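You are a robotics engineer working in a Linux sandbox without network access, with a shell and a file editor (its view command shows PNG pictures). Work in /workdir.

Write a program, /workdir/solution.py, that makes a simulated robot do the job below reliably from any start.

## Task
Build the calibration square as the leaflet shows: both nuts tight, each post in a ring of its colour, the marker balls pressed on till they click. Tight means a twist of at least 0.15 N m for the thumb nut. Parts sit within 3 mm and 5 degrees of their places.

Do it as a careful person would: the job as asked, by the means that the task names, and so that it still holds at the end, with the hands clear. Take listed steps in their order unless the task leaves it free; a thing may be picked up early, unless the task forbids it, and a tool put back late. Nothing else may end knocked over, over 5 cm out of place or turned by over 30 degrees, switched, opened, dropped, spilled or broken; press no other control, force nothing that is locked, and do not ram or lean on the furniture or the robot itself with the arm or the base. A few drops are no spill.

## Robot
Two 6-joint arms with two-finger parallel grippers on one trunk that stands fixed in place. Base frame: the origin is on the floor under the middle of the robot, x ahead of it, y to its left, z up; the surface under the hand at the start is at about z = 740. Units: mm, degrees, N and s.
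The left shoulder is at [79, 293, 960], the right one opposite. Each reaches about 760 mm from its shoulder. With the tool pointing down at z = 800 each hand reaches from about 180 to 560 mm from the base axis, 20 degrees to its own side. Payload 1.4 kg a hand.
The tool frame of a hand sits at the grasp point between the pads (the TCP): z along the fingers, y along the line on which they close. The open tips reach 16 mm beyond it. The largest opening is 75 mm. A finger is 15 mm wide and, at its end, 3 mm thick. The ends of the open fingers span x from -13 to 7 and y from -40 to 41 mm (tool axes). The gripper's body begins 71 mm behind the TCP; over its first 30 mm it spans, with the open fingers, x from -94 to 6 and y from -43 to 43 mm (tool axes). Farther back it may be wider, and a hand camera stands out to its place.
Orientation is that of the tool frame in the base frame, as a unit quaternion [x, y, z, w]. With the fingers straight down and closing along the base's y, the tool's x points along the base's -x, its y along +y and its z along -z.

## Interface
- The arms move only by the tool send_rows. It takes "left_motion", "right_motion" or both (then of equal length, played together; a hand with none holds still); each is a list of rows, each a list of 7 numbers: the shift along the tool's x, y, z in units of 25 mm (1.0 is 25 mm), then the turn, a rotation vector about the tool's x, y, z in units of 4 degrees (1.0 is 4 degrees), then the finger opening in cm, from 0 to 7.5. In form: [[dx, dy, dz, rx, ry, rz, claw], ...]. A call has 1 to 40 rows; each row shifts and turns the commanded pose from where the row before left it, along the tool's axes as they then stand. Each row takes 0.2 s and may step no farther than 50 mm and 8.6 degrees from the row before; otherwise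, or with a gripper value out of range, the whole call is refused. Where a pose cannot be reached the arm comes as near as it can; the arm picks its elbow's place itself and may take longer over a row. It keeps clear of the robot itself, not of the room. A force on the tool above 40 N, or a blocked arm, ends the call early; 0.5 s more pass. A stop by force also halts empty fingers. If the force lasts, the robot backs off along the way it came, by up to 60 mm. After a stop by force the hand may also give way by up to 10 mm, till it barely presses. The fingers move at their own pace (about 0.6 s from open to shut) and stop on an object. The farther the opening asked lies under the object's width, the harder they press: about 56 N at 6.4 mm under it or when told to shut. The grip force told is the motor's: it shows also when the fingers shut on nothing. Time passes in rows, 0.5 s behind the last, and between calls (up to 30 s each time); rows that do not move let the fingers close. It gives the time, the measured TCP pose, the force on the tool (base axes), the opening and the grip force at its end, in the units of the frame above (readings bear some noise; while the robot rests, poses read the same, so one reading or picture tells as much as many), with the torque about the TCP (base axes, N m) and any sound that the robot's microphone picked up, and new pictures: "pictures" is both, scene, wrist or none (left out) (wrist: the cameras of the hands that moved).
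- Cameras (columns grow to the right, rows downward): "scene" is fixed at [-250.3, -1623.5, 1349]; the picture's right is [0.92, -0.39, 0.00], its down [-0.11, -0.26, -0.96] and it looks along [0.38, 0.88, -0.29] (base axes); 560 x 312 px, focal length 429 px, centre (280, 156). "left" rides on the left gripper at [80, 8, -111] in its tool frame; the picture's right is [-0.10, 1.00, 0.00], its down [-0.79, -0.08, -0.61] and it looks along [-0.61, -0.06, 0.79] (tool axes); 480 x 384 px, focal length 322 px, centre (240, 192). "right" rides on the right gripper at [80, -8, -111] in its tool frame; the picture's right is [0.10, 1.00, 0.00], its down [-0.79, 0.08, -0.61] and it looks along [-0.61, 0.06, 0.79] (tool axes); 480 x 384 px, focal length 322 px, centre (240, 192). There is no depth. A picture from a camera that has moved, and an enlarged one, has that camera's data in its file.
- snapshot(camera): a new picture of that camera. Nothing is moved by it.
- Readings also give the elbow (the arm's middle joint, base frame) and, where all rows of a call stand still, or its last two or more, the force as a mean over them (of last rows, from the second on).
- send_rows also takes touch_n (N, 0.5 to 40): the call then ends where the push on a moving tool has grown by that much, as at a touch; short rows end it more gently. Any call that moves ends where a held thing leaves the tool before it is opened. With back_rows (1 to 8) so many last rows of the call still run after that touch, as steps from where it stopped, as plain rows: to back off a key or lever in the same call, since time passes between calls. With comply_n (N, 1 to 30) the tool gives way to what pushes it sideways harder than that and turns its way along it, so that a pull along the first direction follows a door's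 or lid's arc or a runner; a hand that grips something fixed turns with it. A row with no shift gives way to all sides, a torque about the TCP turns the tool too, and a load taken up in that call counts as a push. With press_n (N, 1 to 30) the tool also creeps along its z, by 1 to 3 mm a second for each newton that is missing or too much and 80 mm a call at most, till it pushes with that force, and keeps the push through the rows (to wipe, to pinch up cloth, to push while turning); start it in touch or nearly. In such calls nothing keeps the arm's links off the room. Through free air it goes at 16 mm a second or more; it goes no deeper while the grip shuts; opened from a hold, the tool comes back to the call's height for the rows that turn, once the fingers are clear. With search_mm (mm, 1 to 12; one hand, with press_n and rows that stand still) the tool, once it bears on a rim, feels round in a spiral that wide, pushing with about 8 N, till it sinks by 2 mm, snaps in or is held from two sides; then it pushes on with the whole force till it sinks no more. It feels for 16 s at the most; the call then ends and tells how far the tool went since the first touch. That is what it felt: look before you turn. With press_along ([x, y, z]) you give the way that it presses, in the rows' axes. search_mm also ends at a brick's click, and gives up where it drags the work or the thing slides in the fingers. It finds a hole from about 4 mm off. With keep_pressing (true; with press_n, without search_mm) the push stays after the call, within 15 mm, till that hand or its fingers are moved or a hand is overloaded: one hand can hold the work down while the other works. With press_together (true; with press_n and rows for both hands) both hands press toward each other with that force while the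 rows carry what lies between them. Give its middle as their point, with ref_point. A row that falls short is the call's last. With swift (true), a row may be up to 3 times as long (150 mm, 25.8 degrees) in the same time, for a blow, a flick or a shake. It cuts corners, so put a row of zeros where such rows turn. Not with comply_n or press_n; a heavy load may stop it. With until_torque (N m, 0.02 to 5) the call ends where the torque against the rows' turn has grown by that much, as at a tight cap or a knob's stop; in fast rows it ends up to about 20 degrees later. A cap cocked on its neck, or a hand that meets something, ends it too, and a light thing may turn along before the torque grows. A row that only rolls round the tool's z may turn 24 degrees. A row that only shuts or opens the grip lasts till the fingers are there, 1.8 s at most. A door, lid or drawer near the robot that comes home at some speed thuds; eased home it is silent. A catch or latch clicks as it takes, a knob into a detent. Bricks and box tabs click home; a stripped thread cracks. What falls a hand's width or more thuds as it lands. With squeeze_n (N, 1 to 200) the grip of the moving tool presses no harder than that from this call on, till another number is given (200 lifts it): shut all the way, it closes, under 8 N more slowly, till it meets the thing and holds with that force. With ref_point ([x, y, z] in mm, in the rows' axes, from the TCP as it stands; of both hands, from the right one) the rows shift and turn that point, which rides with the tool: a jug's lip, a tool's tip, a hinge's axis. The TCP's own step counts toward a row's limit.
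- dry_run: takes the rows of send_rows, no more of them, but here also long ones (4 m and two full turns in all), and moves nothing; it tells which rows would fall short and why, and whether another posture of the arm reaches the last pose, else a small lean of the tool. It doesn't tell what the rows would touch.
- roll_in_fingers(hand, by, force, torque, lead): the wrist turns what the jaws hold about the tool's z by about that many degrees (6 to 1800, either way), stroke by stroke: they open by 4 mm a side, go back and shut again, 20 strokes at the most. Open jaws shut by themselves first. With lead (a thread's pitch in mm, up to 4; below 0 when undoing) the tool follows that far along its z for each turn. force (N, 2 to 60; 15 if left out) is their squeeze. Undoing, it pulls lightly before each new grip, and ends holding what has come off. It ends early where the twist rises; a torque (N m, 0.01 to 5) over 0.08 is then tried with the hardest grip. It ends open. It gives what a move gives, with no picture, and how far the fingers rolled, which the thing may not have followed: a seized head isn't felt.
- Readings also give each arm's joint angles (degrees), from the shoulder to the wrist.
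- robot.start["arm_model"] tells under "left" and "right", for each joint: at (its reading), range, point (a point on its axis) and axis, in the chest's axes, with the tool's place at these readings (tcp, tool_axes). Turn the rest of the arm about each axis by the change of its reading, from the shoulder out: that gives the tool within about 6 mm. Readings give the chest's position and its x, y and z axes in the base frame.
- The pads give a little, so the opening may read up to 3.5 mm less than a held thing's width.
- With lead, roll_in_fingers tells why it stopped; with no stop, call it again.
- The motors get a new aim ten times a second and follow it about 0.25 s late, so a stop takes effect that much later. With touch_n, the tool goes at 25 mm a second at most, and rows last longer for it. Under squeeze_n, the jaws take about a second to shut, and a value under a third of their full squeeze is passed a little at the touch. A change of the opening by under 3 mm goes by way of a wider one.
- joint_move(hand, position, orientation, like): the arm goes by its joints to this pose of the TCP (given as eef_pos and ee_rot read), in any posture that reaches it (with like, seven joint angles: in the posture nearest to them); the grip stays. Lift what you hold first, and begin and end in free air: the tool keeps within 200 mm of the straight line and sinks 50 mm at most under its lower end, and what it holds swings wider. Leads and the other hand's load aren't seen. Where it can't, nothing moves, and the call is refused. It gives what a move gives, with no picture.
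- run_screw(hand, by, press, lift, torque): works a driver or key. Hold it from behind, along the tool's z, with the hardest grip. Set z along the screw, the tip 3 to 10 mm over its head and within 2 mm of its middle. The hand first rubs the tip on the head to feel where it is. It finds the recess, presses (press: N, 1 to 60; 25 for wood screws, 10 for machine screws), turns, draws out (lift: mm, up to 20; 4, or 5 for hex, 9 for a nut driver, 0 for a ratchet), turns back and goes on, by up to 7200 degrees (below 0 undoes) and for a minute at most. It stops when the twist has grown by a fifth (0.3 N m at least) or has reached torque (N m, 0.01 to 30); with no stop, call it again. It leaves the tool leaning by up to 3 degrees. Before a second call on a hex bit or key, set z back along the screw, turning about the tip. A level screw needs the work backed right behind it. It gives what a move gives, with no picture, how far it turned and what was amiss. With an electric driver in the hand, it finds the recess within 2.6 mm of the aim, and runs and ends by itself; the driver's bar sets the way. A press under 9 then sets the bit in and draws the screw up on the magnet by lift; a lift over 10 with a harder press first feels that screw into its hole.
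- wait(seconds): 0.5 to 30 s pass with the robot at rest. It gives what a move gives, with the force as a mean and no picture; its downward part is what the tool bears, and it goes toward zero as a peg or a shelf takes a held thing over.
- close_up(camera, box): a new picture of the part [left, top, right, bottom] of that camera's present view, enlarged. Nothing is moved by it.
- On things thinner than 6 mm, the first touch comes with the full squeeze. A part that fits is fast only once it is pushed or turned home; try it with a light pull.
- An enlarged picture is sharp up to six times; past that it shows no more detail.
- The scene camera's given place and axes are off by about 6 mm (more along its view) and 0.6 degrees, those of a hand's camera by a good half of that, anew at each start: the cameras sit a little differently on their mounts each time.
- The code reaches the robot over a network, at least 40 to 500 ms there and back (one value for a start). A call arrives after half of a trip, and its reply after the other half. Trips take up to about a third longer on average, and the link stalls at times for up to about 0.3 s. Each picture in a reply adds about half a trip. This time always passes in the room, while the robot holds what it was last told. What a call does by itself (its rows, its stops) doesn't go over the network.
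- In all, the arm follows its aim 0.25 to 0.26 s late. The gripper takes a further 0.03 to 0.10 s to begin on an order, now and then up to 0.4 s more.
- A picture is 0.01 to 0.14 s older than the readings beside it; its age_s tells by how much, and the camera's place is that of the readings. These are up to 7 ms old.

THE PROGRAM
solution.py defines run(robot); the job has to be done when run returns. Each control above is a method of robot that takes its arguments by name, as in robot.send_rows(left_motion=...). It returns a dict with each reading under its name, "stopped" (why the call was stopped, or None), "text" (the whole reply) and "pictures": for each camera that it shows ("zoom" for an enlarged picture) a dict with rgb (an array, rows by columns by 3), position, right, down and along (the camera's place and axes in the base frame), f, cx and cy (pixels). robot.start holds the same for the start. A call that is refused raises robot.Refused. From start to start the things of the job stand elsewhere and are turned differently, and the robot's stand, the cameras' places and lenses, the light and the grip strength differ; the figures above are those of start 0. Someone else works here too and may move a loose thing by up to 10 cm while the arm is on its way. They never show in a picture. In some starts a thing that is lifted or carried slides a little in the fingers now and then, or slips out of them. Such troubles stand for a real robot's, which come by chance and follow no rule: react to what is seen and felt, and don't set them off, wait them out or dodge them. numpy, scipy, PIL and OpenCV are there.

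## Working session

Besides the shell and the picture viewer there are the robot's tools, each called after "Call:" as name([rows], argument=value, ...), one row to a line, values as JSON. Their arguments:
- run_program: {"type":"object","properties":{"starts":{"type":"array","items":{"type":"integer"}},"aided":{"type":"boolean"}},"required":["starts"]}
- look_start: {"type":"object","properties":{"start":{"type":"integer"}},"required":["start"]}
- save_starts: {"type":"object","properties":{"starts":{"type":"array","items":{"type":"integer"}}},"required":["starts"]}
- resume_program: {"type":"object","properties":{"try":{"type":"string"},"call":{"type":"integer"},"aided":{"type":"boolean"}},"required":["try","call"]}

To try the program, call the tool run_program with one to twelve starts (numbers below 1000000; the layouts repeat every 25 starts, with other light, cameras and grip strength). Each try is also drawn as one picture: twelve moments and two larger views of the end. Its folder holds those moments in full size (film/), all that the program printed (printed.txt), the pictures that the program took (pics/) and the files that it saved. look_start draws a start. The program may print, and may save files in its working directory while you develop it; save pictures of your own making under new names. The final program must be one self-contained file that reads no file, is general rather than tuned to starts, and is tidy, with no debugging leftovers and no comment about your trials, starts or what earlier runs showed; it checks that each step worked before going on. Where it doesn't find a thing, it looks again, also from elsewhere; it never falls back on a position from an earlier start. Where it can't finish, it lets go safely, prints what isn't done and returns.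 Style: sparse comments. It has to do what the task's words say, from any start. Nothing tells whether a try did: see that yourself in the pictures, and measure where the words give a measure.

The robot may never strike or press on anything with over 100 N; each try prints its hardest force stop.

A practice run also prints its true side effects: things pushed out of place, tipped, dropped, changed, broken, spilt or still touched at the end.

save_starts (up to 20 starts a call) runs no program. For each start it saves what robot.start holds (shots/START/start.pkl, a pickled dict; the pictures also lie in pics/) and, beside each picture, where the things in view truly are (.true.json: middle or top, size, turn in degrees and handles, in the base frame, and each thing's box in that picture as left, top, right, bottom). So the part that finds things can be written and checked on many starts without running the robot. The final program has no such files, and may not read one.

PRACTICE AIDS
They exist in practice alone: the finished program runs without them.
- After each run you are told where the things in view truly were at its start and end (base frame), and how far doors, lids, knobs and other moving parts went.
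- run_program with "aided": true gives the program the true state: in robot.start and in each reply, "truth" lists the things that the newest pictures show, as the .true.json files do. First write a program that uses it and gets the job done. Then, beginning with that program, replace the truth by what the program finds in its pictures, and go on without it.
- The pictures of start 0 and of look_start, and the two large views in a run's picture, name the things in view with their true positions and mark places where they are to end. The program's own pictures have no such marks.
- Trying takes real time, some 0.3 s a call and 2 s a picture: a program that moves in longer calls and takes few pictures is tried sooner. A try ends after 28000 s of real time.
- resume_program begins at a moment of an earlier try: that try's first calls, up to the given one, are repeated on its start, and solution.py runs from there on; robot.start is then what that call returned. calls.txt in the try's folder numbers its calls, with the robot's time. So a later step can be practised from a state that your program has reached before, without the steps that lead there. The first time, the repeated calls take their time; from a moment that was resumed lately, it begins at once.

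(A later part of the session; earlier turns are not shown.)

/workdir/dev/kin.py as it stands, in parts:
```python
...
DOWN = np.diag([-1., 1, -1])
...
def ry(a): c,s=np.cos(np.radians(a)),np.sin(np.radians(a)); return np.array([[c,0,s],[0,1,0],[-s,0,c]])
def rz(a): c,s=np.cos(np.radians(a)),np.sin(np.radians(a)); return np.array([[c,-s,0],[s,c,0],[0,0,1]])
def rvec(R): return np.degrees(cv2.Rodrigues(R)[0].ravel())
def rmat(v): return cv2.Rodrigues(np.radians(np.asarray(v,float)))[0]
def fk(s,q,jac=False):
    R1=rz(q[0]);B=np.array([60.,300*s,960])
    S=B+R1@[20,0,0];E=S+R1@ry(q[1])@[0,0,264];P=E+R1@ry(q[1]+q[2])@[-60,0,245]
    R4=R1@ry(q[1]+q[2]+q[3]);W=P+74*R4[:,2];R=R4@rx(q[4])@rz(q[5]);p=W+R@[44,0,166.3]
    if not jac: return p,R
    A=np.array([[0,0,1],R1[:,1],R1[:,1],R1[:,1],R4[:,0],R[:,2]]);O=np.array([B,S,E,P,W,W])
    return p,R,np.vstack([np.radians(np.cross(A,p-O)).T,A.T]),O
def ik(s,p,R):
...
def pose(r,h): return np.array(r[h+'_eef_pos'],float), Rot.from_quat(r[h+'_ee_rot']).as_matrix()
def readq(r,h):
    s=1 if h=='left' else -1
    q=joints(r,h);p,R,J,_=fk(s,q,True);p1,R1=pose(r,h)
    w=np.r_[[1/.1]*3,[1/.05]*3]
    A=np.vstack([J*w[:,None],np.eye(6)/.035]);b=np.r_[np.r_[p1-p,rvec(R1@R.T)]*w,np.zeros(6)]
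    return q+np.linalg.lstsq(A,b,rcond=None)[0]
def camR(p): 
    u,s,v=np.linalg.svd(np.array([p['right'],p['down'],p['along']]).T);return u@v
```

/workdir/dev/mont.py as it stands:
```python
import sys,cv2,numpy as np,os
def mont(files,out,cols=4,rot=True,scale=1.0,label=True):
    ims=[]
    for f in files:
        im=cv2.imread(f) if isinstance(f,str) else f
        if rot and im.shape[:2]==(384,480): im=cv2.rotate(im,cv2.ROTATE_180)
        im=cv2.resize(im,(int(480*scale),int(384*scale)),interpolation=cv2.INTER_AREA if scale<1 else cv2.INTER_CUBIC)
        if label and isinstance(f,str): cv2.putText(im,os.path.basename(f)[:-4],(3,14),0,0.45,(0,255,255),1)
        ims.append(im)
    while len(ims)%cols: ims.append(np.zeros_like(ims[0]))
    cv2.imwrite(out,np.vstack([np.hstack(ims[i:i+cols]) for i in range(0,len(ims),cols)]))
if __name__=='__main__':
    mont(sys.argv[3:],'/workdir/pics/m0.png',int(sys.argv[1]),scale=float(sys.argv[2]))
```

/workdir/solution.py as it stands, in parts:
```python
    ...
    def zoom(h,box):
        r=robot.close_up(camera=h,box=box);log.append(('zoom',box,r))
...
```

```bash
cd /workdir; cat >> dev/kin.py <<'E'
def row(p0,R0,p1,R1,claw):
    return [float(x) for x in (*(R0.T@(p1-p0)/25),*(rvec(R0.T@R1)/4),claw)]
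E
cat dev/kin.py > solution.py; cat >> solution.py <<'E'
def run(robot):
    h,s='left',1
    r=robot.start;log=[]
    C=[readq(r,h)]
    def send(qs,tag,**kw):
        rows=[];a=fk(s,C[0])
        for q in qs:
            b=fk(s,q);rows.append(row(*a,*b,7.5));a=b
        r=robot.send_rows(left_motion=rows,**kw);C[0]=np.array(qs[-1],float)
        q=readq(r,h);log.append((tag,C[0],q,r['time_s'],r['left_ft_force'],r['left_moment']))
        return q
    def lin(q1,tag='lin'):
        n=int(np.abs(q1-C[0]).max()/4)+1
        return send([C[0]+(q1-C[0])*(i+1)/n for i in range(n)],tag)
    q0=ik(s,np.array([400.,100,830]),rz(-20)@DOWN)
    lin(q0)
    for j in range(6):
        for sg,n in((1,12),(-1,24),(1,12)):
            for i in range(n): send([C[0]+np.eye(6)[j]*sg*.15],'j%d'%j)
    rng=np.random.default_rng(0)
    D=np.array([.6,1.3,1.2,.9,.8,.8])
    for mode in (1,2):
      for k in range(8):
        q1=q0+rng.normal(0,1,6)*[5,3,3,3,3,10]
        lin(q1)
        n=20 if mode==1 else 10
        qs=[]
        for i in range(n): qs+=[q1+D*(1-i/n)*(-1)**i]*mode
        send(qs+[q1],'degauss%d'%mode)
    for k in range(3):
        p,R=fk(s,C[0]+rng.normal(0,1,6)*2)
        r=robot.joint_move(hand=h,position=p.tolist(),orientation=Rot.from_matrix(R).as_quat().tolist())
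        C[0]=ik(s,p,R);log.append(('jm',C[0],readq(r,h),r['time_s']))
        send([C[0]+D*(1-i/20)*(-1)**i for i in range(20)]+[C[0]],'degauss3')
    print(r['text'][:400])
    pickle.dump(log,open('log.pkl','wb'))
E
```

```text
(no output)
```

Call:
run_program(starts=[0])

```text
start 0: the program ran to its end; ended at 345 s after 327 calls; force stops 0; side effects: none; picture: runs/007_start0/film.png
truly, at the start (base frame, mm): corner piece middle [492.0, 277.0, 756.0], turned 17.0 degrees; long arm middle [500.0, 22.0, 750.0], turned -102.0 degrees; short arm middle [341.0, -32.0, 750.0], turned 16.0 degrees; spirit level middle [265.0, 81.0, 749.0], turned 169.0 degrees; spirit level middle [393.0, 75.0, 749.0], turned 126.0 degrees; tall gold post middle [517.0, -332.0, 786.0], turned -92.0 degrees; short red post middle [277.0, -243.0, 759.0], turned -102.0 degrees; medium blue post middle [471.0, -376.0, 775.0], turned -92.0 degrees; short red post middle [462.0, -218.0, 759.0], turned 11.0 degrees; tall gold post middle [516.0, -377.0, 786.0], turned -92.0 degrees; thumb nut middle [356.0, 304.0, 747.0], turned -133.0 degrees; thumb nut middle [337.0, 100.0, 747.0], turned -24.0 degrees; marker ball middle [342.0, -501.0, 754.0], turned 94.0 degrees; marker ball middle [531.0, -142.0, 754.0], turned 34.0 degrees; marker ball middle [304.0, -189.0, 754.0], turned -112.0 degrees; marker ball middle [493.0, -454.0, 754.0], turned 28.0 degrees
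truly, at the end (base frame, mm): corner piece middle [492.0, 277.0, 756.0], turned 17.0 degrees; long arm middle [500.0, 22.0, 750.0], turned -102.0 degrees; short arm middle [341.0, -32.0, 750.0], turned 16.0 degrees; spirit level middle [265.0, 81.0, 749.0], turned 169.0 degrees; spirit level middle [393.0, 75.0, 749.0], turned 126.0 degrees; tall gold post middle [517.0, -332.0, 786.0], turned -92.0 degrees; short red post middle [277.0, -243.0, 759.0], turned -102.0 degrees; medium blue post middle [471.0, -376.0, 775.0], turned -92.0 degrees; short red post middle [462.0, -218.0, 759.0], turned 11.0 degrees; tall gold post middle [516.0, -377.0, 786.0], turned -92.0 degrees; thumb nut middle [356.0, 304.0, 747.0], turned -133.0 degrees; thumb nut middle [337.0, 100.0, 747.0], turned -24.0 degrees; marker ball middle [342.0, -501.0, 754.0], turned 94.0 degrees; marker ball middle [531.0, -142.0, 754.0], turned 34.0 degrees; marker ball middle [304.0, -189.0, 754.0], turned -112.0 degrees; marker ball middle [493.0, -454.0, 754.0], turned 28.0 degrees
time_s: 340.0
left_eef_pos: [420.8, 48.1, 826.7]
left_ee_rot: [0.338, 0.938, -0.024, 0.075]
left_ft_force: [2.2, -1.4, -0.2]
left_moment: [0.06, 0.04, 0.07]
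left_width: 75.1
left_grasp_force: 0.1
left_joint angles: [35.2, 44.7, 0.0, 76.7, 49.6, 89.6, -4.3]
left_elbow: [226.6, 182.9, 1148.6]
right_eef_pos: [279.8, -437.6, 1013.5]
right_ee_rot: [0.003, 1.0, -0.006, 0.0]
right_ft_force: [0.5, 0.0, -0
```

```bash
cd /workdir; python3 - <<'E'
import sys;sys.path.insert(0,'/workdir/dev')
from kin import *
log=pickle.load(open('runs/007_start0/log.pkl','rb'))
for j in range(6):
    L=[l for l in log if l[0]=='j%d'%j];c0=L[0][1][j]-.15
    print(j,' '.join('%d'%round((l[2][j]-c0)*100) for l in L))
    print('  others',np.ptp([l[2] for l in L],axis=0))
print('cmd',' '.join('%d'%round((l[1][j]-c0)*100) for l in L))
t=0
for l in log:
    if l[0][0]!='j' or l[0]=='jm': print(l[0],l[1]-l[2],round(l[3]-t,1))
    t=l[3]
E
```

```text
0 33 39 59 53 59 68 77 78 105 110 134 146 139 131 134 120 113 94 85 62 54 43 33 9 1 0 -23 -29 -51 -57 -87 -102 -110 -126 -152 -160 -160 -155 -135 -135 -126 -115 -95 -91 -89 -63 -58 -21
  others [3.06 0.68 0.88 0.67 0.12 0.38]
1 -21 -21 -21 10 12 13 32 42 53 107 125 123 125 124 124 128 125 123 118 118 118 118 101 101 102 53 51 30 22 -4 -4 -21 -21 -57 -70 -70 -70 -74 -79 -77 -77 -77 -76 -69 -74 -67 -69 -64
  others [0.2  2.07 0.71 0.75 0.21 0.06]
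2 19 20 21 25 40 39 69 72 71 150 149 161 160 158 139 138 139 106 77 76 37 28 27 2 -11 -39 -37 -11 -34 -32 -60 -60 -91 -90 -122 -148 -143 -139 -143 -139 -90 -93 -94 -94 -93 -42 -42 -41
  others [0.21 0.39 3.09 0.88 0.09 0.06]
3 26 28 53 48 59 70 70 89 91 178 172 175 174 174 130 150 141 79 89 83 32 38 38 38 -11 -8 -8 -58 -57 -48 -99 -100 -95 -150 -150 -148 -150 -159 -126 -128 -128 -127 -127 -70 -78 -71 -23 -23
  others [0.14 0.19 0.77 3.37 0.12 0.06]
4 -1 1 21 21 43 42 61 71 92 91 100 161 162 160 159 131 132 132 106 99 89 74 61 61 -4 0 0 -1 -11 -82 -82 -81 -97 -97 -111 -168 -170 -167 -166 -133 -139 -139 -110 -92 -92 -81 -61 -71
  others [0.3  0.13 0.61 0.66 3.33 0.23]
5 -7 20 19 19 42 42 67 67 92 92 143 154 153 151 151 131 131 131 111 83 83 62 41 31 2 4 -9 -28 -37 -58 -67 -67 -89 -98 -121 -136 -136 -136 -130 -127 -129 -109 -109 -79 -76 -57 -58 -37
  others [0.26 0.09 0.23 0.27 0.62 2.9 ]
cmd 15 30 45 60 75 90 105 120 135 150 165 180 165 150 135 120 105 90 75 60 45 30 15 0 -15 -30 -45 -60 -75 -90 -105 -120 -135 -150 -165 -180 -165 -150 -135 -120 -105 -90 -75 -60 -45 -30 -15 0
lin [-0.32  1.24 -1.5  -0.01  0.19  0.26] 1.8
lin [ 0.31 -0.32 -0.14  0.15 -0.22  0.49] 0.8
degauss1 [ 0.03  0.06  0.05 -0.15 -0.    0.16] 4.9
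lin [ 0.11  0.31  0.32 -0.69 -0.18 -0.2 ] 1.0
degauss1 [ 0.12 -0.18 -0.01 -0.12  0.16  0.19] 4.8
lin [ 0.23 -1.14  0.07  0.16  0.08 -0.06] 1.6
degauss1 [ 0.17 -0.11  0.1   0.03  0.07  0.08] 4.8
lin [0.2  0.5  0.43 0.19 0.   0.12] 1.4
degauss1 [ 0.15 -0.17  0.12 -0.14 -0.01  0.07] 4.8
lin [ 0.07 -0.52 -0.48 -0.17  0.22 -0.51] 1.1
degauss1 [ 0.04 -0.15 -0.14  0.1   0.01  0.01] 4.7
lin [-0.04 -0.62 -0.25  0.11  0.22  0.29] 1.4
degauss1 [ 0.07  0.32 -0.36 -0.07  0.07  0.  ] 4.8
lin [ 0.37  0.41  0.27  0.27 -0.27  0.61] 1.2
degauss1 [ 0.03  0.13 -0.34  0.23  0.02 -0.19] 4.8
lin [ 0.17  0.43 -0.06  0.05  0.42  0.19] 1.4
degauss1 [ 0.04  0.14 -0.3   0.32 -0.03  0.  ] 4.8
lin [ 0.36  0.58 -0.23  0.23 -0.31 -0.11] 1.5
degauss2 [-0.03 -0.4  -0.32  0.3  -0.12 -0.13] 4.8
lin [-0.27 -0.87 -0.3   0.69 -0.36 -0.46] 1.4
degauss2 [-0.17 -0.23 -0.2  -0.21 -0.05 -0.03] 4.7
lin [-0.01 -0.31 -0.36  0.18  0.41 -0.01] 1.1
degauss2 [-0.1   0.33 -0.67  0.42 -0.2  -0.2 ] 4.8
lin [-0.04  0.55 -0.59  0.26 -0.38  0.05] 1.2
degauss2 [-0.02 -0.24 -0.2   0.16 -0.02  0.01] 4.8
lin [-0.36 -0.97  0.48  0.24 -0.48  0.05] 1.0
degauss2 [-0.02 -0.1  -0.14  0.04 -0.19 -0.13] 4.8
lin [-0.11  0.34  0.01 -0.1   0.39 -0.15] 1.8
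degauss2 [ 0.15 -0.26  0.12  0.2  -0.17  0.18] 4.8
lin [-0.3  -1.2   0.09  0.28 -0.37  0.28] 1.9
degauss2 [ 0.01  0.01 -0.32  0.17 -0.07  0.16] 4.8
lin [ 0.47  0.93 -0.68 -0.02  0.35 -0.2 ] 1.0
degauss2 [-0.05 -0.43 -0.27  0.2  -0.22 -0.16] 4.8
jm [ 0.14 -0.83 -0.03 -0.41  0.34  0.08] 0.9
degauss3 [ 0.07  0.02 -0.49  0.17  0.06  0.17] 4.7
jm [-0.01 -1.15  0.47 -0.5  -0.34  0.3 ] 0.9
degauss3 [ 0.01 -0.49  0.19 -0.19 -0.16  0.13] 4.7
jm [-0.15  0.34 -0.01  0.04 -0.21  0.19] 0.9
degauss3 [-0.03 -0.23  0.29 -0.29  0.08  0.02] 4.8
```

```bash
cd /workdir; python3 - <<'E'
import sys;sys.path.insert(0,'/workdir/dev')
from kin import *
log=pickle.load(open('runs/007_start0/log.pkl','rb'))
for j in (4,1):
  L=[l for l in log if l[0]=='j%d'%j]
  for l in L[:40]:
    p,R=fk(1,l[2]);pc,Rc=fk(1,l[1])
    print(((l[2]-L[0][1])*100).round().astype(int),int(round((l[1]-L[0][1])[j]*100)),(p-pc).round(1),rvec(R@Rc.T).round(2))
E
```

```text
[ -6  -9  25 -23 -16   0] 0 [-0.2  0.2 -0.5] [ 0.11 -0.14 -0.07]
[-19 -11  18  -8 -14   0] 15 [-0.6 -0.2  0. ] [ 0.25 -0.15 -0.19]
[ -7 -11  22 -15   6   0] 30 [-0.2  0.4 -0.2] [ 0.19 -0.15 -0.07]
[ -9 -12  19  -8   6   0] 45 [-0.2  0.7 -0. ] [ 0.33 -0.2  -0.08]
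[-12 -16  26 -21  28   2] 60 [-0.2  0.3 -0.1] [ 0.23 -0.24 -0.14]
[ -8  -9  26 -21  27   4] 75 [ 0.1  1.  -0.5] [ 0.4  -0.27 -0.12]
[ -1  -9  28 -19  46   2] 90 [ 0.1  1.4 -0.6] [ 0.38 -0.21 -0.03]
[ -9  -9  29 -19  56   3] 105 [-0.2  1.  -0.6] [ 0.43 -0.24 -0.13]
[ -8 -11  27 -20  77   0] 120 [-0.   0.8 -0.4] [ 0.35 -0.25 -0.08]
[ -6 -11  27 -20  76   1] 135 [ 0.3  1.4 -0.5] [ 0.49 -0.33 -0.06]
[ -9 -10  27 -18  85  -1] 150 [ 0.2  1.3 -0.5] [ 0.55 -0.33 -0.08]
[-12  -8  28 -19 146   2] 165 [-0.6  0.1 -0.6] [ 0.17 -0.09 -0.14]
[ -3 -10  27 -21 147   5] 150 [-0.4  0.2 -0.5] [ 0.   -0.05 -0.08]
[ -2  -9  26 -11 145   6] 135 [-0.9  0.1 -0.3] [-0.06  0.1  -0.07]
[  5  -9  29 -17 144   4] 120 [-0.8  0.1 -0.4] [-0.19  0.14  0.  ]
[ -2  -9  27  -9 116   2] 105 [-1.   0.1 -0.4] [-0.05  0.13 -0.04]
[  4  -8  27 -10 117   4] 90 [-1.1  0.  -0.5] [-0.19  0.21 -0.  ]
[  4  -8  27 -10 117   4] 75 [-1.3 -0.3 -0.4] [-0.32  0.29 -0.  ]
[  1 -10  25 -11  91   3] 60 [-1.  -0.4 -0.2] [-0.25  0.18 -0.02]
[-16  -9  26 -12  84   2] 45 [-1.8 -1.6 -0.3] [-0.32  0.23 -0.18]
[ -6 -11  25 -10  74   1] 30 [-1.5 -1.1 -0.2] [-0.36  0.26 -0.06]
[  0 -10  27  -9  59  -2] 15 [-1.4 -0.7 -0.3] [-0.34  0.29  0.01]
[ -3 -12  24 -11  46   5] 0 [-1.3 -1.  -0.1] [-0.39  0.24 -0.08]
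[ 10 -12  25  -8  46   6] -15 [-1.3 -0.5 -0.1] [-0.5   0.35  0.04]
[  4  -6  26  -3 -19   4] -30 [-1.1  0.6 -0.5] [-0.02  0.21  0.  ]
[  4  -9  28  -9 -15   4] -45 [-1.1  0.  -0.4] [-0.21  0.24 -0.  ]
[  5  -9  27  -9 -15   4] -60 [-1.3 -0.4 -0.4] [-0.35  0.3   0.  ]
[  4  -7  -3   9 -16   4] -75 [-0.7 -1.2  0.7] [-0.52  0.28 -0.  ]
[  0  -8  -2   1 -26   3] -90 [-0.7 -1.7  0.7] [-0.6   0.24 -0.02]
[-19  -8 -10  12 -97  -7] -105 [-0.6 -1.5  1. ] [-0.1  -0.02 -0.12]
[-13  -7 -13  11 -97  -5] -120 [-0.4 -1.6  1. ] [-0.25  0.03 -0.08]
[ -2  -6 -12  10 -96   2] -135 [-0.2 -1.3  0.9] [-0.38  0.11 -0.03]
[ -19   -9  -12    2 -112   -7] -150 [-0.5 -2.5  1. ] [-0.42  0.02 -0.12]
[  -9   -9  -11   10 -112   -7] -165 [-0.7 -2.1  1.1] [-0.51  0.17 -0.02]
[   5   -8  -13   10 -126    1] -180 [-0.2 -1.3  1. ] [-0.52  0.17  0.04]
[   2   -7  -11    8 -183   -7] -195 [ 0.2 -0.5  0.9] [-0.15 -0.03  0.09]
[ -12   -8  -12   10 -185   -8] -180 [ 0.1 -0.8  1. ] [-0.01 -0.12 -0.03]
[ -14   -8  -11    2 -182  -16] -165 [ 0.4 -0.9  0.9] [ 0.06 -0.24  0.02]
[ -14   -8  -14    8 -181   -9] -150 [ 0.5 -0.4  1. ] [ 0.2  -0.28 -0.05]
[  -5   -9  -11    3 -148   -9] -135 [ 0.6 -0.4  1. ] [ 0.03 -0.21  0.04]
[-16 -36   5  12 -11   1] 0 [-0.4 -0.7  2.2] [ 0.   -0.22 -0.17]
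[-10 -36   5   9 -11   3] 15 [ 0.3 -0.5  3.2] [-0.08 -0.38 -0.13]
[-14 -36   7   3 -12   2] 30 [ 0.6 -1.   4.1] [-0.17 -0.55 -0.16]
[-11  -5  17  19 -10   3] 45 [-0.8 -0.1  2.8] [ 0.01 -0.17 -0.13]
[-9 -3 19 11 -9 -1] 60 [-0.2 -0.2  3.5] [-0.08 -0.33 -0.08]
[-8 -2 19 10 -9  0] 75 [ 0.1 -0.4  4.5] [-0.16 -0.47 -0.08]
[-8 17 21  2 -8  0] 90 [ 0.2 -0.5  4. ] [-0.18 -0.47 -0.08]
[ -9  27  18   9 -11   3] 105 [ 0.2 -0.5  4.5] [-0.16 -0.5  -0.13]
[ -8  38  19   2 -10   4] 120 [ 0.6 -0.6  4.7] [-0.21 -0.58 -0.12]
[-13  92 -10  45 -16   3] 135 [-0.5 -0.2  3.5] [ 0.1  -0.14 -0.17]
[ -8 110 -11  39 -13   3] 150 [-0.1 -0.1  3.3] [ 0.06 -0.17 -0.12]
[-12 108 -13  10 -10   3] 165 [ 1.2 -1.2  4.2] [-0.21 -0.57 -0.15]
[-22 110  -9  20  -7   3] 150 [-0.1 -1.4  3.1] [-0.09 -0.28 -0.25]
[ -8 109 -13  29 -14   0] 135 [ 0.1 -0.2  2.3] [ 0.07 -0.15 -0.08]
[ -9 109 -15  27 -17  -1] 120 [-0.1 -0.1  1.4] [ 0.15 -0.07 -0.08]
[ -6 113 -42  35 -12   1] 105 [ 0.6 -0.4  1.1] [ 0.11 -0.05 -0.07]
[ -9 110 -42  29 -16  -1] 90 [ 0.5 -0.5  0.3] [ 0.17 -0.01 -0.08]
[-18 108 -42  30 -16   1] 75 [-0.1 -0.8 -0.5] [ 0.24  0.11 -0.19]
[-16 103  -4 -20 -19   2] 60 [-0.3 -0.5 -2.8] [ 0.26  0.08 -0.18]
[-16 103  -2 -19 -19   2] 45 [-0.7 -0.2 -3.9] [ 0.35  0.23 -0.18]
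[-10 103  -3   1 -15  -1] 30 [-1.5  0.5 -4.7] [ 0.48  0.55 -0.09]
[-25 103  -3  22 -18   3] 15 [-3.   0.4 -5.5] [ 0.69  0.84 -0.28]
[-20  86  -3   9 -10   0] 0 [-2.5  0.2 -5.4] [ 0.54  0.75 -0.2 ]
[-12  86  -1  11  -5   2] -15 [-2.7  0.8 -6.5] [ 0.59  0.95 -0.14]
[-15  87  -3  20  -9   2] -30 [-3.3  1.1 -7.4] [ 0.74  1.13 -0.17]
[-16  38  -2   0 -13   2] -45 [-1.9  0.2 -5.4] [ 0.51  0.64 -0.18]
[-11  36  -6   8 -12   2] -60 [-2.1  0.7 -6. ] [ 0.59  0.8  -0.13]
[-5 15 -4  0 -3  5] -75 [-1.7  0.7 -5.7] [ 0.45  0.74 -0.1 ]
[-10   7  -3   1  -8   3] -90 [-2.   0.6 -6.2] [ 0.53  0.79 -0.13]
[-17 -19  -2   2  -8   1] -105 [-2.1  0.1 -5.6] [ 0.49  0.71 -0.17]
[-16 -19  -3   1  -8   1] -120 [-2.3  0.3 -6.5] [ 0.56  0.82 -0.17]
[-12 -36  -2  12  -7   2] -135 [-2.6  0.7 -6.3] [ 0.6   0.91 -0.14]
[-19 -36  -5  30  -9   0] -150 [-3.6  0.8 -7.1] [ 0.77  1.16 -0.19]
[-17 -72  -4   9  -9   5] -165 [-2.3  0.3 -5.9] [ 0.56  0.81 -0.22]
[-11 -85 -13  21  -5   2] -180 [-2.2  0.6 -5.7] [ 0.55  0.87 -0.13]
[-12 -85 -13  22  -8   2] -195 [-2.5  0.8 -6.7] [ 0.66  0.99 -0.14]
[-11 -85 -14  21  -9   2] -180 [-2.1  0.6 -5.7] [ 0.58  0.85 -0.13]
[-15 -89 -11  10  -8   1] -165 [-1.7  0.  -4.6] [ 0.44  0.62 -0.16]
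[-18 -94   8 -10  -8   1] -150 [-1.6 -0.2 -4. ] [ 0.34  0.43 -0.19]
[ -9 -92   8  -8   0   3] -135 [-1.2  0.  -3.2] [ 0.22  0.37 -0.12]
```

```bash
cd /workdir
cat dev/kin.py > solution.py; cat >> solution.py <<'E'
def run(robot):
    r=robot.start;log=[]
    S={'left':1,'right':-1}
    C={h:pose(r,h) for h in S}
    OFF={'left':np.array([0,.5,0,0,0,5.3]),'right':np.array([.3,.3,0,-1.5,0,1.3])}
    def go(h,p,R,pics='none',claw=7.5):
        p=np.array(p,float);p0,R0=C[h];rv=rvec(R0.T@R)
        n=int(max(np.linalg.norm(p-p0)/40,np.linalg.norm(rv)/8))+1
        P=[(p0+(p-p0)*i/n,R0@rmat(rv*i/n)) for i in range(n+1)]
        r=robot.send_rows(**{h+'_motion':[row(*P[i],*P[i+1],claw) for i in range(n)]+[[0,0,0,0,0,0,claw]]},pictures=pics)
        C[h]=(p,R)
        if r['stopped'] or [k for k in r if 'reach' in k]: print(r['text'])
        return r
    def view(h,name,P,size,yaws,z):
        s=S[h];P=np.array(P,float)
        az=np.degrees(np.arctan2(P[1]-300*s,P[0]-60))
        for yaw,tilt in yaws:
            R=rz(az+yaw)@ry(-tilt)@DOWN
            p=P-R@[28,0,z]
            q=ik(s,p,R)
            if q is None or abs(q[3])>87 or p[2]<P[2]+38: print('skip',name,yaw);continue
            r=go(h,p,R,'wrist');pic=r['pictures'][h]
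            q=readq(r,h);p0,R0=fk(s,q);p1,R1=fk(s,q+OFF[h])
            Pc=R0@R1.T@(P-p1)+p0-pic['position'];d=Pc@camR(pic)
            c=d[:2]/d[2]*322+[240,192];w=np.clip(size/d[2]*322,80,400)
            c=np.clip(c,[w/2,w*.4],[480-w/2,384-w*.4])
            z_=robot.close_up(camera=h,box=[float(c[0]-w/2),float(c[1]-w*.4),float(c[0]+w/2),float(c[1]+w*.4)])
            log.append((h,name,P,r,z_['pictures']['zoom']))
    Y=[(-80,0),(-30,5),(10,25),(40,0),(85,10)]
    go('right',(250,-450,950),DOWN)
    view('left','corner',(485,272,755),130,Y,80)
    view('left','nut',(356,304,748),50,Y,50)
    view('left','level',(393,75,750),75,Y,50)
    view('left','long',(518,105,755),130,Y,75)
    view('left','long',(500,22,755),260,[(-40,15),(20,15)],130)
    view('left','short',(341,-32,755),230,[(-60,0),(-10,5),(50,0)],130)
    view('left','short',(290,-46,755),130,[(-60,0),(-10,5),(50,0)],75)
    go('left',(300,400,950),DOWN)
    go('right',(300,-250,920),DOWN)
    view('right','long',(490,-30,755),160,Y[1:4],90)
    view('right','red',(277,-243,760),60,Y,60)
    view('right','ball',(304,-189,754),50,Y,55)
    go('right',(350,-300,920),DOWN)
    view('right','holder',(495,-340,780),170,Y,120)
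    pickle.dump(log,open('log.pkl','wb'))
E
```

```text
(no output)
```

Call:
run_program(starts=[0])

```text
start 0: the program ran to its end; ended at 116 s after 88 calls; force stops 0; side effects: none; picture: runs/008_start0/film.png
truly, at the start (base frame, mm): corner piece middle [492.0, 277.0, 756.0], turned 17.0 degrees; long arm middle [500.0, 22.0, 750.0], turned -102.0 degrees; short arm middle [341.0, -32.0, 750.0], turned 16.0 degrees; spirit level middle [265.0, 81.0, 749.0], turned 169.0 degrees; spirit level middle [393.0, 75.0, 749.0], turned 126.0 degrees; tall gold post middle [517.0, -332.0, 786.0], turned -92.0 degrees; short red post middle [277.0, -243.0, 759.0], turned -102.0 degrees; medium blue post middle [471.0, -376.0, 775.0], turned -92.0 degrees; short red post middle [462.0, -218.0, 759.0], turned 11.0 degrees; tall gold post middle [516.0, -377.0, 786.0], turned -92.0 degrees; thumb nut middle [356.0, 304.0, 747.0], turned -133.0 degrees; thumb nut middle [337.0, 100.0, 747.0], turned -24.0 degrees; marker ball middle [342.0, -501.0, 754.0], turned 94.0 degrees; marker ball middle [531.0, -142.0, 754.0], turned 34.0 degrees; marker ball middle [304.0, -189.0, 754.0], turned -112.0 degrees; marker ball middle [493.0, -454.0, 754.0], turned 28.0 degrees
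truly, at the end (base frame, mm): corner piece middle [492.0, 277.0, 756.0], turned 17.0 degrees; long arm middle [500.0, 22.0, 750.0], turned -102.0 degrees; short arm middle [341.0, -32.0, 750.0], turned 16.0 degrees; spirit level middle [265.0, 81.0, 749.0], turned 169.0 degrees; spirit level middle [393.0, 75.0, 749.0], turned 126.0 degrees; tall gold post middle [517.0, -332.0, 786.0], turned -92.0 degrees; medium blue post middle [471.0, -376.0, 775.0], turned -92.0 degrees; short red post middle [462.0, -218.0, 759.0], turned 11.0 degrees; medium blue post middle [519.0, -287.0, 775.0], turned -92.0 degrees; tall gold post middle [516.0, -377.0, 786.0], turned -92.0 degrees; thumb nut middle [356.0, 304.0, 747.0], turned -133.0 degrees; marker ball middle [342.0, -501.0, 754.0], turned 94.0 degrees; marker ball middle [531.0, -142.0, 754.0], turned 34.0 degrees; marker ball middle [335.0, -135.0, 754.0], turned 72.0 degrees; marker ball middle [304.0, -189.0, 754.0], turned -112.0 degrees; marker ball middle [493.0, -454.0, 754.0], turned 28.0 degrees
[0.7, 17.4, 0.0, 127.9, 36.5, 97.4, 117.6]
left_elbow: [159.0, 299.3, 1212.1]
left hand out of reach, approached as far as the arm can: row 1 (row 1: joint 6 at its end (1 is at the shoulder); short by 4.0 mm and 6.0 degrees)
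right_eef_pos: [249.7, -448.7, 950.5]
right_ee_rot: [0.0, 1.0, -0.002, -0.001]
right_ft_force: [0.8, -0.3, 0.3]
right_moment: [-0.02, 0.04, -0.04]
right_width: 75.3
right_grasp_force: 0.0
right_joint angles: [-32.3, 1.5, 0.0, 109.8, 68.7, 90.2, -32.3]
right_elbow: [85.3, -312.7, 1224.4]
left joints allow a turn about the tool's z of: [250.0, 0.0]
chest position: [0.0, -0.0, 959.9]
chest axes: [[1.0, 0.0, 0.0], [0.0, 1.0, 0.0], [0.0, 0.0, 1.0]]
time_s: 32.5
left_eef_pos: [359.8, 279.9, 800.2]
left_ee_rot: [0.852, -0.52, -0.046, -0.044]
left_ft_force: [1.4, -0.4, -0.8]
left_moment: [0.03, 0.02, 0.03]
left_width: 75.1
left_grasp_force: 0.0
left_joint angles: [0.3, 17.4, 0.0, 127.9, 36.6, 97.1, 117.6]
left_elbow: [159.0, 299.3, 1212.1]
left hand out of reach, approached as far as the arm can: row 1 (row 1: joint 6 at its end (1 is at the shoulder); short by 4.0 mm and 7.0 degrees)
right_eef_pos: [249.6, -448.7, 950.5]
right_ee_rot: [0.0, 1.0, -0.002, -0.001]
right_ft_force: [1.6, -0.1, 0.8]
right_moment: [-0.06, -0.02, -0.02]
right_width: 75.3
right_grasp_force: 0.0
right_joint angles: [-32.3, 1.5, 0.0, 109.8, 68.7, 90.2, -32.3]
right_elbow: [85.3, -312.7, 1224.4]
left joints allow a turn about the tool's z of: [250.0, 0.0]
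chest position: [0.0, -0.0, 959.9]
chest axes: [[1.0, 0.0, 0.0], [0.0, 1.0, 0.0], [0.0, 0.0, 1.0]]
skip long -30
skip long 40
time_s: 70.4
left_eef_pos: [189.1, 249.6, 894.9]
left_ee_rot: [-0.528, 0.848, -0.029, 0.019]
left_ft_force: [2.9, -0.4, 1.6]
left_moment: [0.0, -0.05, 0.01]
left_width: 75.1
left_grasp_force: 0.0
left_joint angles: [2.6, -30.2, 0.0, 146.2, 60.3, 88.5, 66.4]
left_elbow: [-55.5, 302.1, 1190.0]
left hand out of reach, approached as far as the arm can: row 8 (row 8: the arm would meet the robot's body; short by 19.0 mm and 0.0 degrees)
right_eef_pos: [249.1, -448.5, 950.3]
right_ee_rot: [0.0, 1.0, -0.001, -0.002]
right_ft_force: [0.8, -0.1, 0.9]
right_moment: [0.0, 0.02, -0.01]
right_width: 75.3
right_grasp_force: 0.0
right_joint angles: [-32.4, 1.5, 0.0, 109.9, 68.7, 90.2, -32.4]
right_elbow: [85.3, -312.7, 1224.4]
left joints allow a turn about the tool's z of: [50.0, 0.0]
chest position: [0.0, -0.0, 959.9]
chest axes: [[1.0, 0.0, 0.0], [0.0, 1.0, 0.0], [0.0, 0.0, 1.0]]
skip long -30
skip long 40
```

```bash
cd /workdir; python3 - <<'E'
import sys,glob;sys.path.insert(0,'/workdir/dev')
from mont import mont
z=sorted(glob.glob('/workdir/runs/008_start0/pics/*zoom.png'))
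print(len(z))
mont(z,'/workdir/pics/m0.png',8,scale=.5)
E
```

```text
42
```

View /workdir/pics/m0.png

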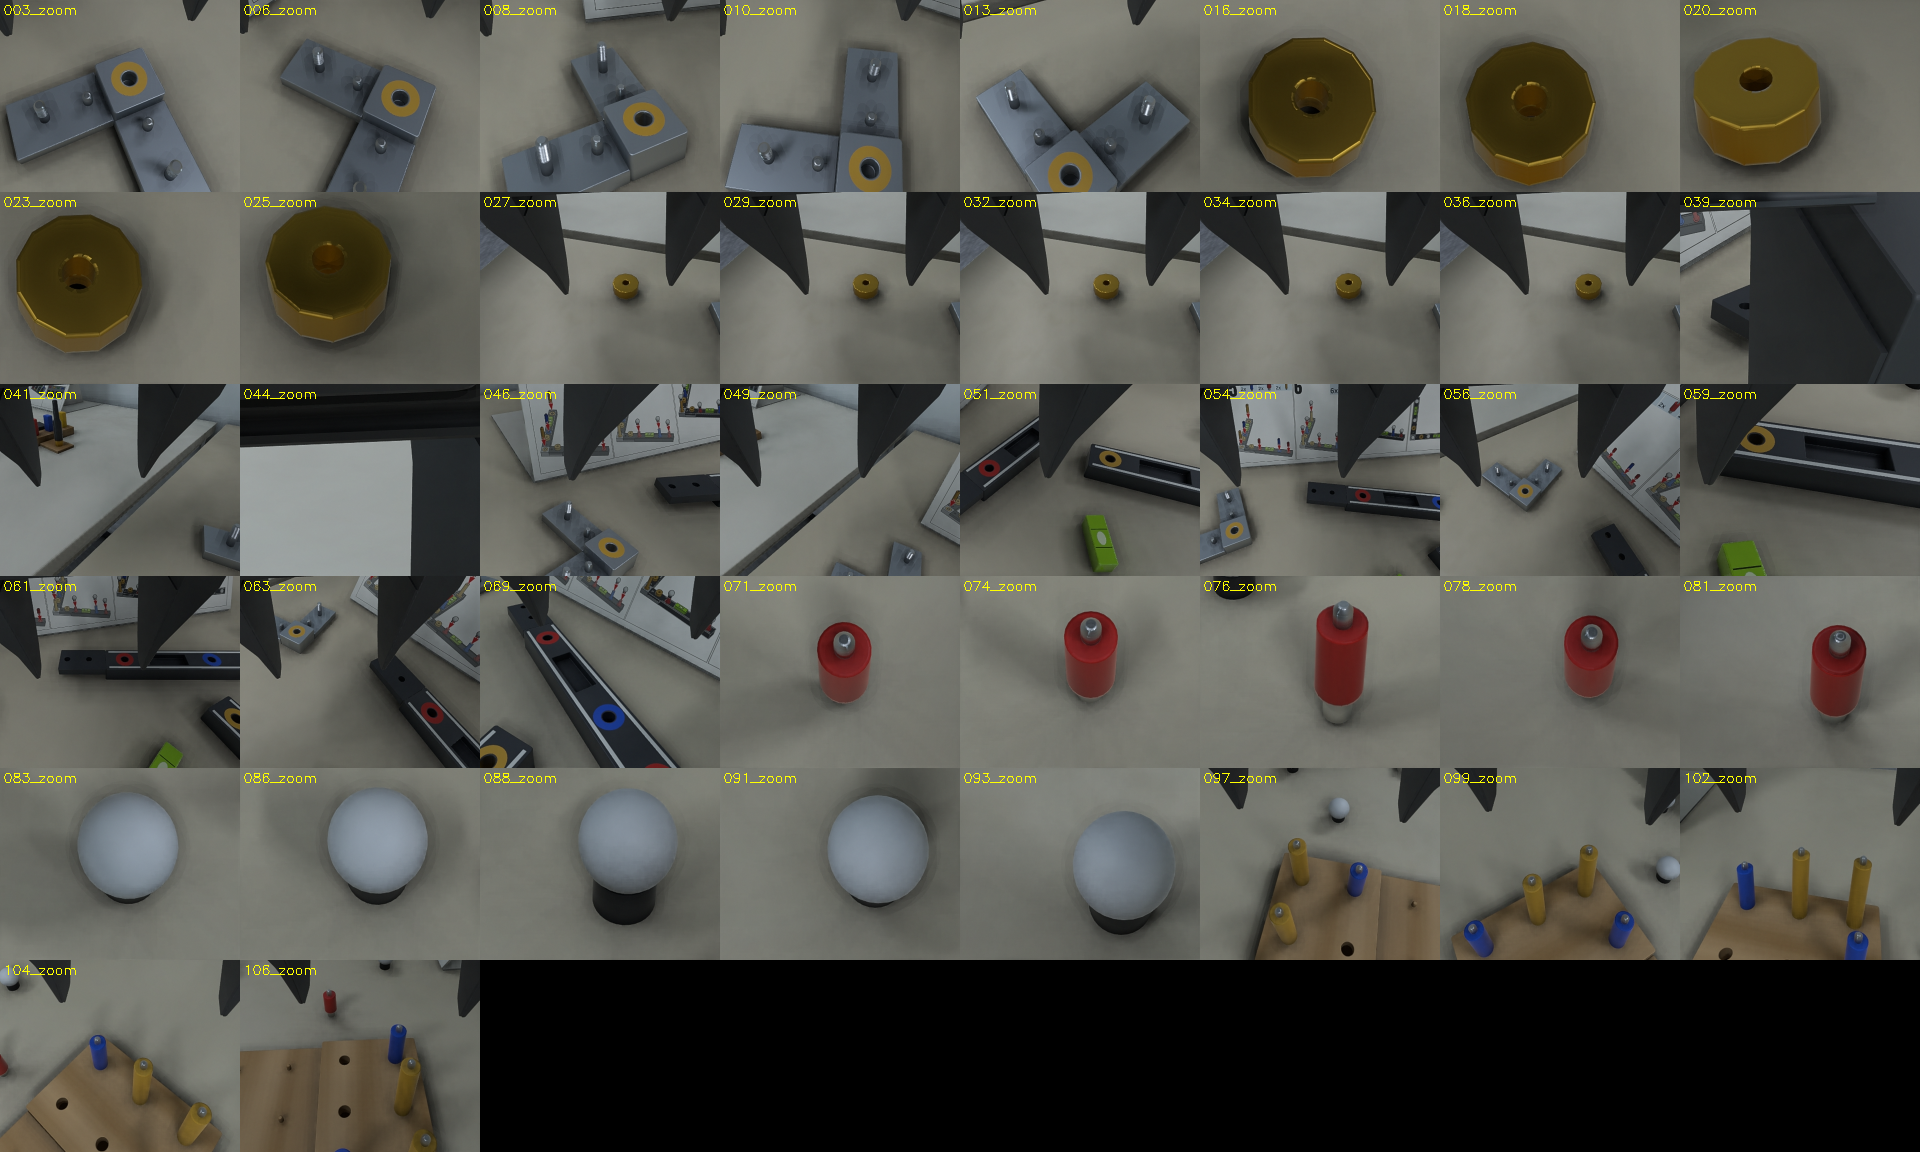

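```bash
cd /workdir; python3 - <<'E'
s=open('solution.py').read()
a=s.index("    def go(h");b=s.index("    def view(")
s=s[:a]+'''    def go(h,p,R,pics='none',claw=7.5):
        s=S[h];q0=ik(s,*C[h]);q1=ik(s,np.array(p,float),R)
        n=int(np.abs(q1-q0).sum()/12+np.abs(q1-q0).max()/7)+1
        P=[fk(s,q0+(q1-q0)*i/n) for i in range(n+1)]
        rows=[row(*P[i],*P[i+1],claw) for i in range(n)]+[[0,0,0,0,0,0,claw]]
        while len(rows)>40:
            robot.send_rows(**{h+'_motion':rows[:30]});rows=rows[30:]
        r=robot.send_rows(**{h+'_motion':rows},pictures=pics)
        C[h]=P[-1]
        if r['stopped'] or [k for k in r if 'reach' in k]: print(r['stopped'],[(k,r[k]) for k in r if 'reach' in k])
        return r
'''+s[b:]
a=s.index("    view('left','corner'");b=s.index("    pickle.dump")
s=s[:a]+'''    go('left',(400,150,880),DOWN)
    view('left','level',(393,75,750),75,Y,60)
    view('left','long',(518,105,755),130,Y,75)
    view('left','long',(505,50,755),130,Y,75)
    view('left','long',(500,22,755),260,[(-40,15),(20,15)],130)
    view('left','short',(341,-32,755),230,[(-60,0),(-10,5),(50,0)],130)
    view('left','short',(290,-46,755),130,[(-60,0),(-10,5),(50,0)],75)
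    view('left','short',(380,-21,755),130,[(-60,0),(-10,5),(50,0)],75)
    go('left',(300,400,950),DOWN)
    go('right',(300,-250,920),DOWN)
    view('right','long',(487,-50,755),150,Y,80)
    go('right',(350,-300,920),DOWN)
    for p,R in (((430,-340,800),ry(-40)@DOWN),((255,-243,790),ry(-45)@DOWN)):
        go('right',np.add(p,(0,0,80)),R)
        r=go('right',p,R,'wrist');z=robot.close_up(camera='right',box=[160,60,340,204]);log.append(('right','low',None,r,z['pictures']['zoom']))
        go('right',np.add(p,(0,0,80)),R)
    go('right',(480,-40,930),rz(10)@ry(-30)@DOWN,'wrist')
    robot.close_up(camera='right',box=[120,20,360,212])
'''+s[b:]
s=s.replace("q is None or abs(q[3])>87","q is None or abs(q[3])>87 or abs(q[5])>115")
open('solution.py','w').write(s)
E
```

```text
(no output)
```

Call:
run_program(starts=[0])

```text
start 0: the program ran to its end; ended at 176 s after 64 calls; force stops 0; side effects: none; picture: runs/009_start0/film.png
truly, at the start (base frame, mm): corner piece middle [492.0, 277.0, 756.0], turned 17.0 degrees; long arm middle [500.0, 22.0, 750.0], turned -102.0 degrees; short arm middle [341.0, -32.0, 750.0], turned 16.0 degrees; spirit level middle [265.0, 81.0, 749.0], turned 169.0 degrees; spirit level middle [393.0, 75.0, 749.0], turned 126.0 degrees; tall gold post middle [517.0, -332.0, 786.0], turned -92.0 degrees; short red post middle [277.0, -243.0, 759.0], turned -102.0 degrees; medium blue post middle [471.0, -376.0, 775.0], turned -92.0 degrees; short red post middle [462.0, -218.0, 759.0], turned 11.0 degrees; tall gold post middle [516.0, -377.0, 786.0], turned -92.0 degrees; thumb nut middle [356.0, 304.0, 747.0], turned -133.0 degrees; thumb nut middle [337.0, 100.0, 747.0], turned -24.0 degrees; marker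 ball middle [342.0, -501.0, 754.0], turned 94.0 degrees; marker ball middle [531.0, -142.0, 754.0], turned 34.0 degrees; marker ball middle [304.0, -189.0, 754.0], turned -112.0 degrees; marker ball middle [493.0, -454.0, 754.0], turned 28.0 degrees
truly, at the end (base frame, mm): corner piece middle [492.0, 277.0, 756.0], turned 17.0 degrees; long arm middle [500.0, 22.0, 750.0], turned -102.0 degrees; short arm middle [341.0, -32.0, 750.0], turned 16.0 degrees; spirit level middle [265.0, 81.0, 749.0], turned 169.0 degrees; spirit level middle [393.0, 75.0, 749.0], turned 126.0 degrees; tall gold post middle [517.0, -332.0, 786.0], turned -92.0 degrees; medium blue post middle [471.0, -376.0, 775.0], turned -92.0 degrees; short red post middle [462.0, -218.0, 759.0], turned 11.0 degrees; tall gold post middle [516.0, -377.0, 786.0], turned -92.0 degrees; marker ball middle [342.0, -501.0, 754.0], turned 94.0 degrees; marker ball middle [335.0, -135.0, 754.0], turned 72.0 degrees; marker ball middle [493.0, -454.0, 754.0], turned 28.0 degrees; leaflet middle [694.0, 56.0, 873.0], turned -89.0 degrees; aerial middle [505.0, 585.0, 788.0], turned 0.0 degrees; dongle holder middle [505.0, 612.0, 749.0], turned -90.0 degrees; marker holder middle [447.0, -330.0, 749.0], turned -92.0 degrees
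skip long -30
skip long 40
skip long -80
skip long -30
skip long 40
skip long -30
skip long 40
None [('right hand out of reach, approached as far as the arm can', "row 5 (row 5: the arm would meet the robot's body; short by 6.0 mm and 0.0 degrees)")]
None [('right hand out of reach, approached as far as the arm can', "row 13 (row 13: the arm would meet the robot's body; short by 7.0 mm and 0.0 degrees)")]
```

```bash
cd /workdir; python3 - <<'E'
import sys,glob;sys.path.insert(0,'/workdir/dev')
from mont import mont
z=sorted(glob.glob('/workdir/runs/009_start0/pics/*zoom.png'))
print(len(z))
mont(z,'/workdir/pics/m0.png',8,scale=.5)
E
```

```text
27
```

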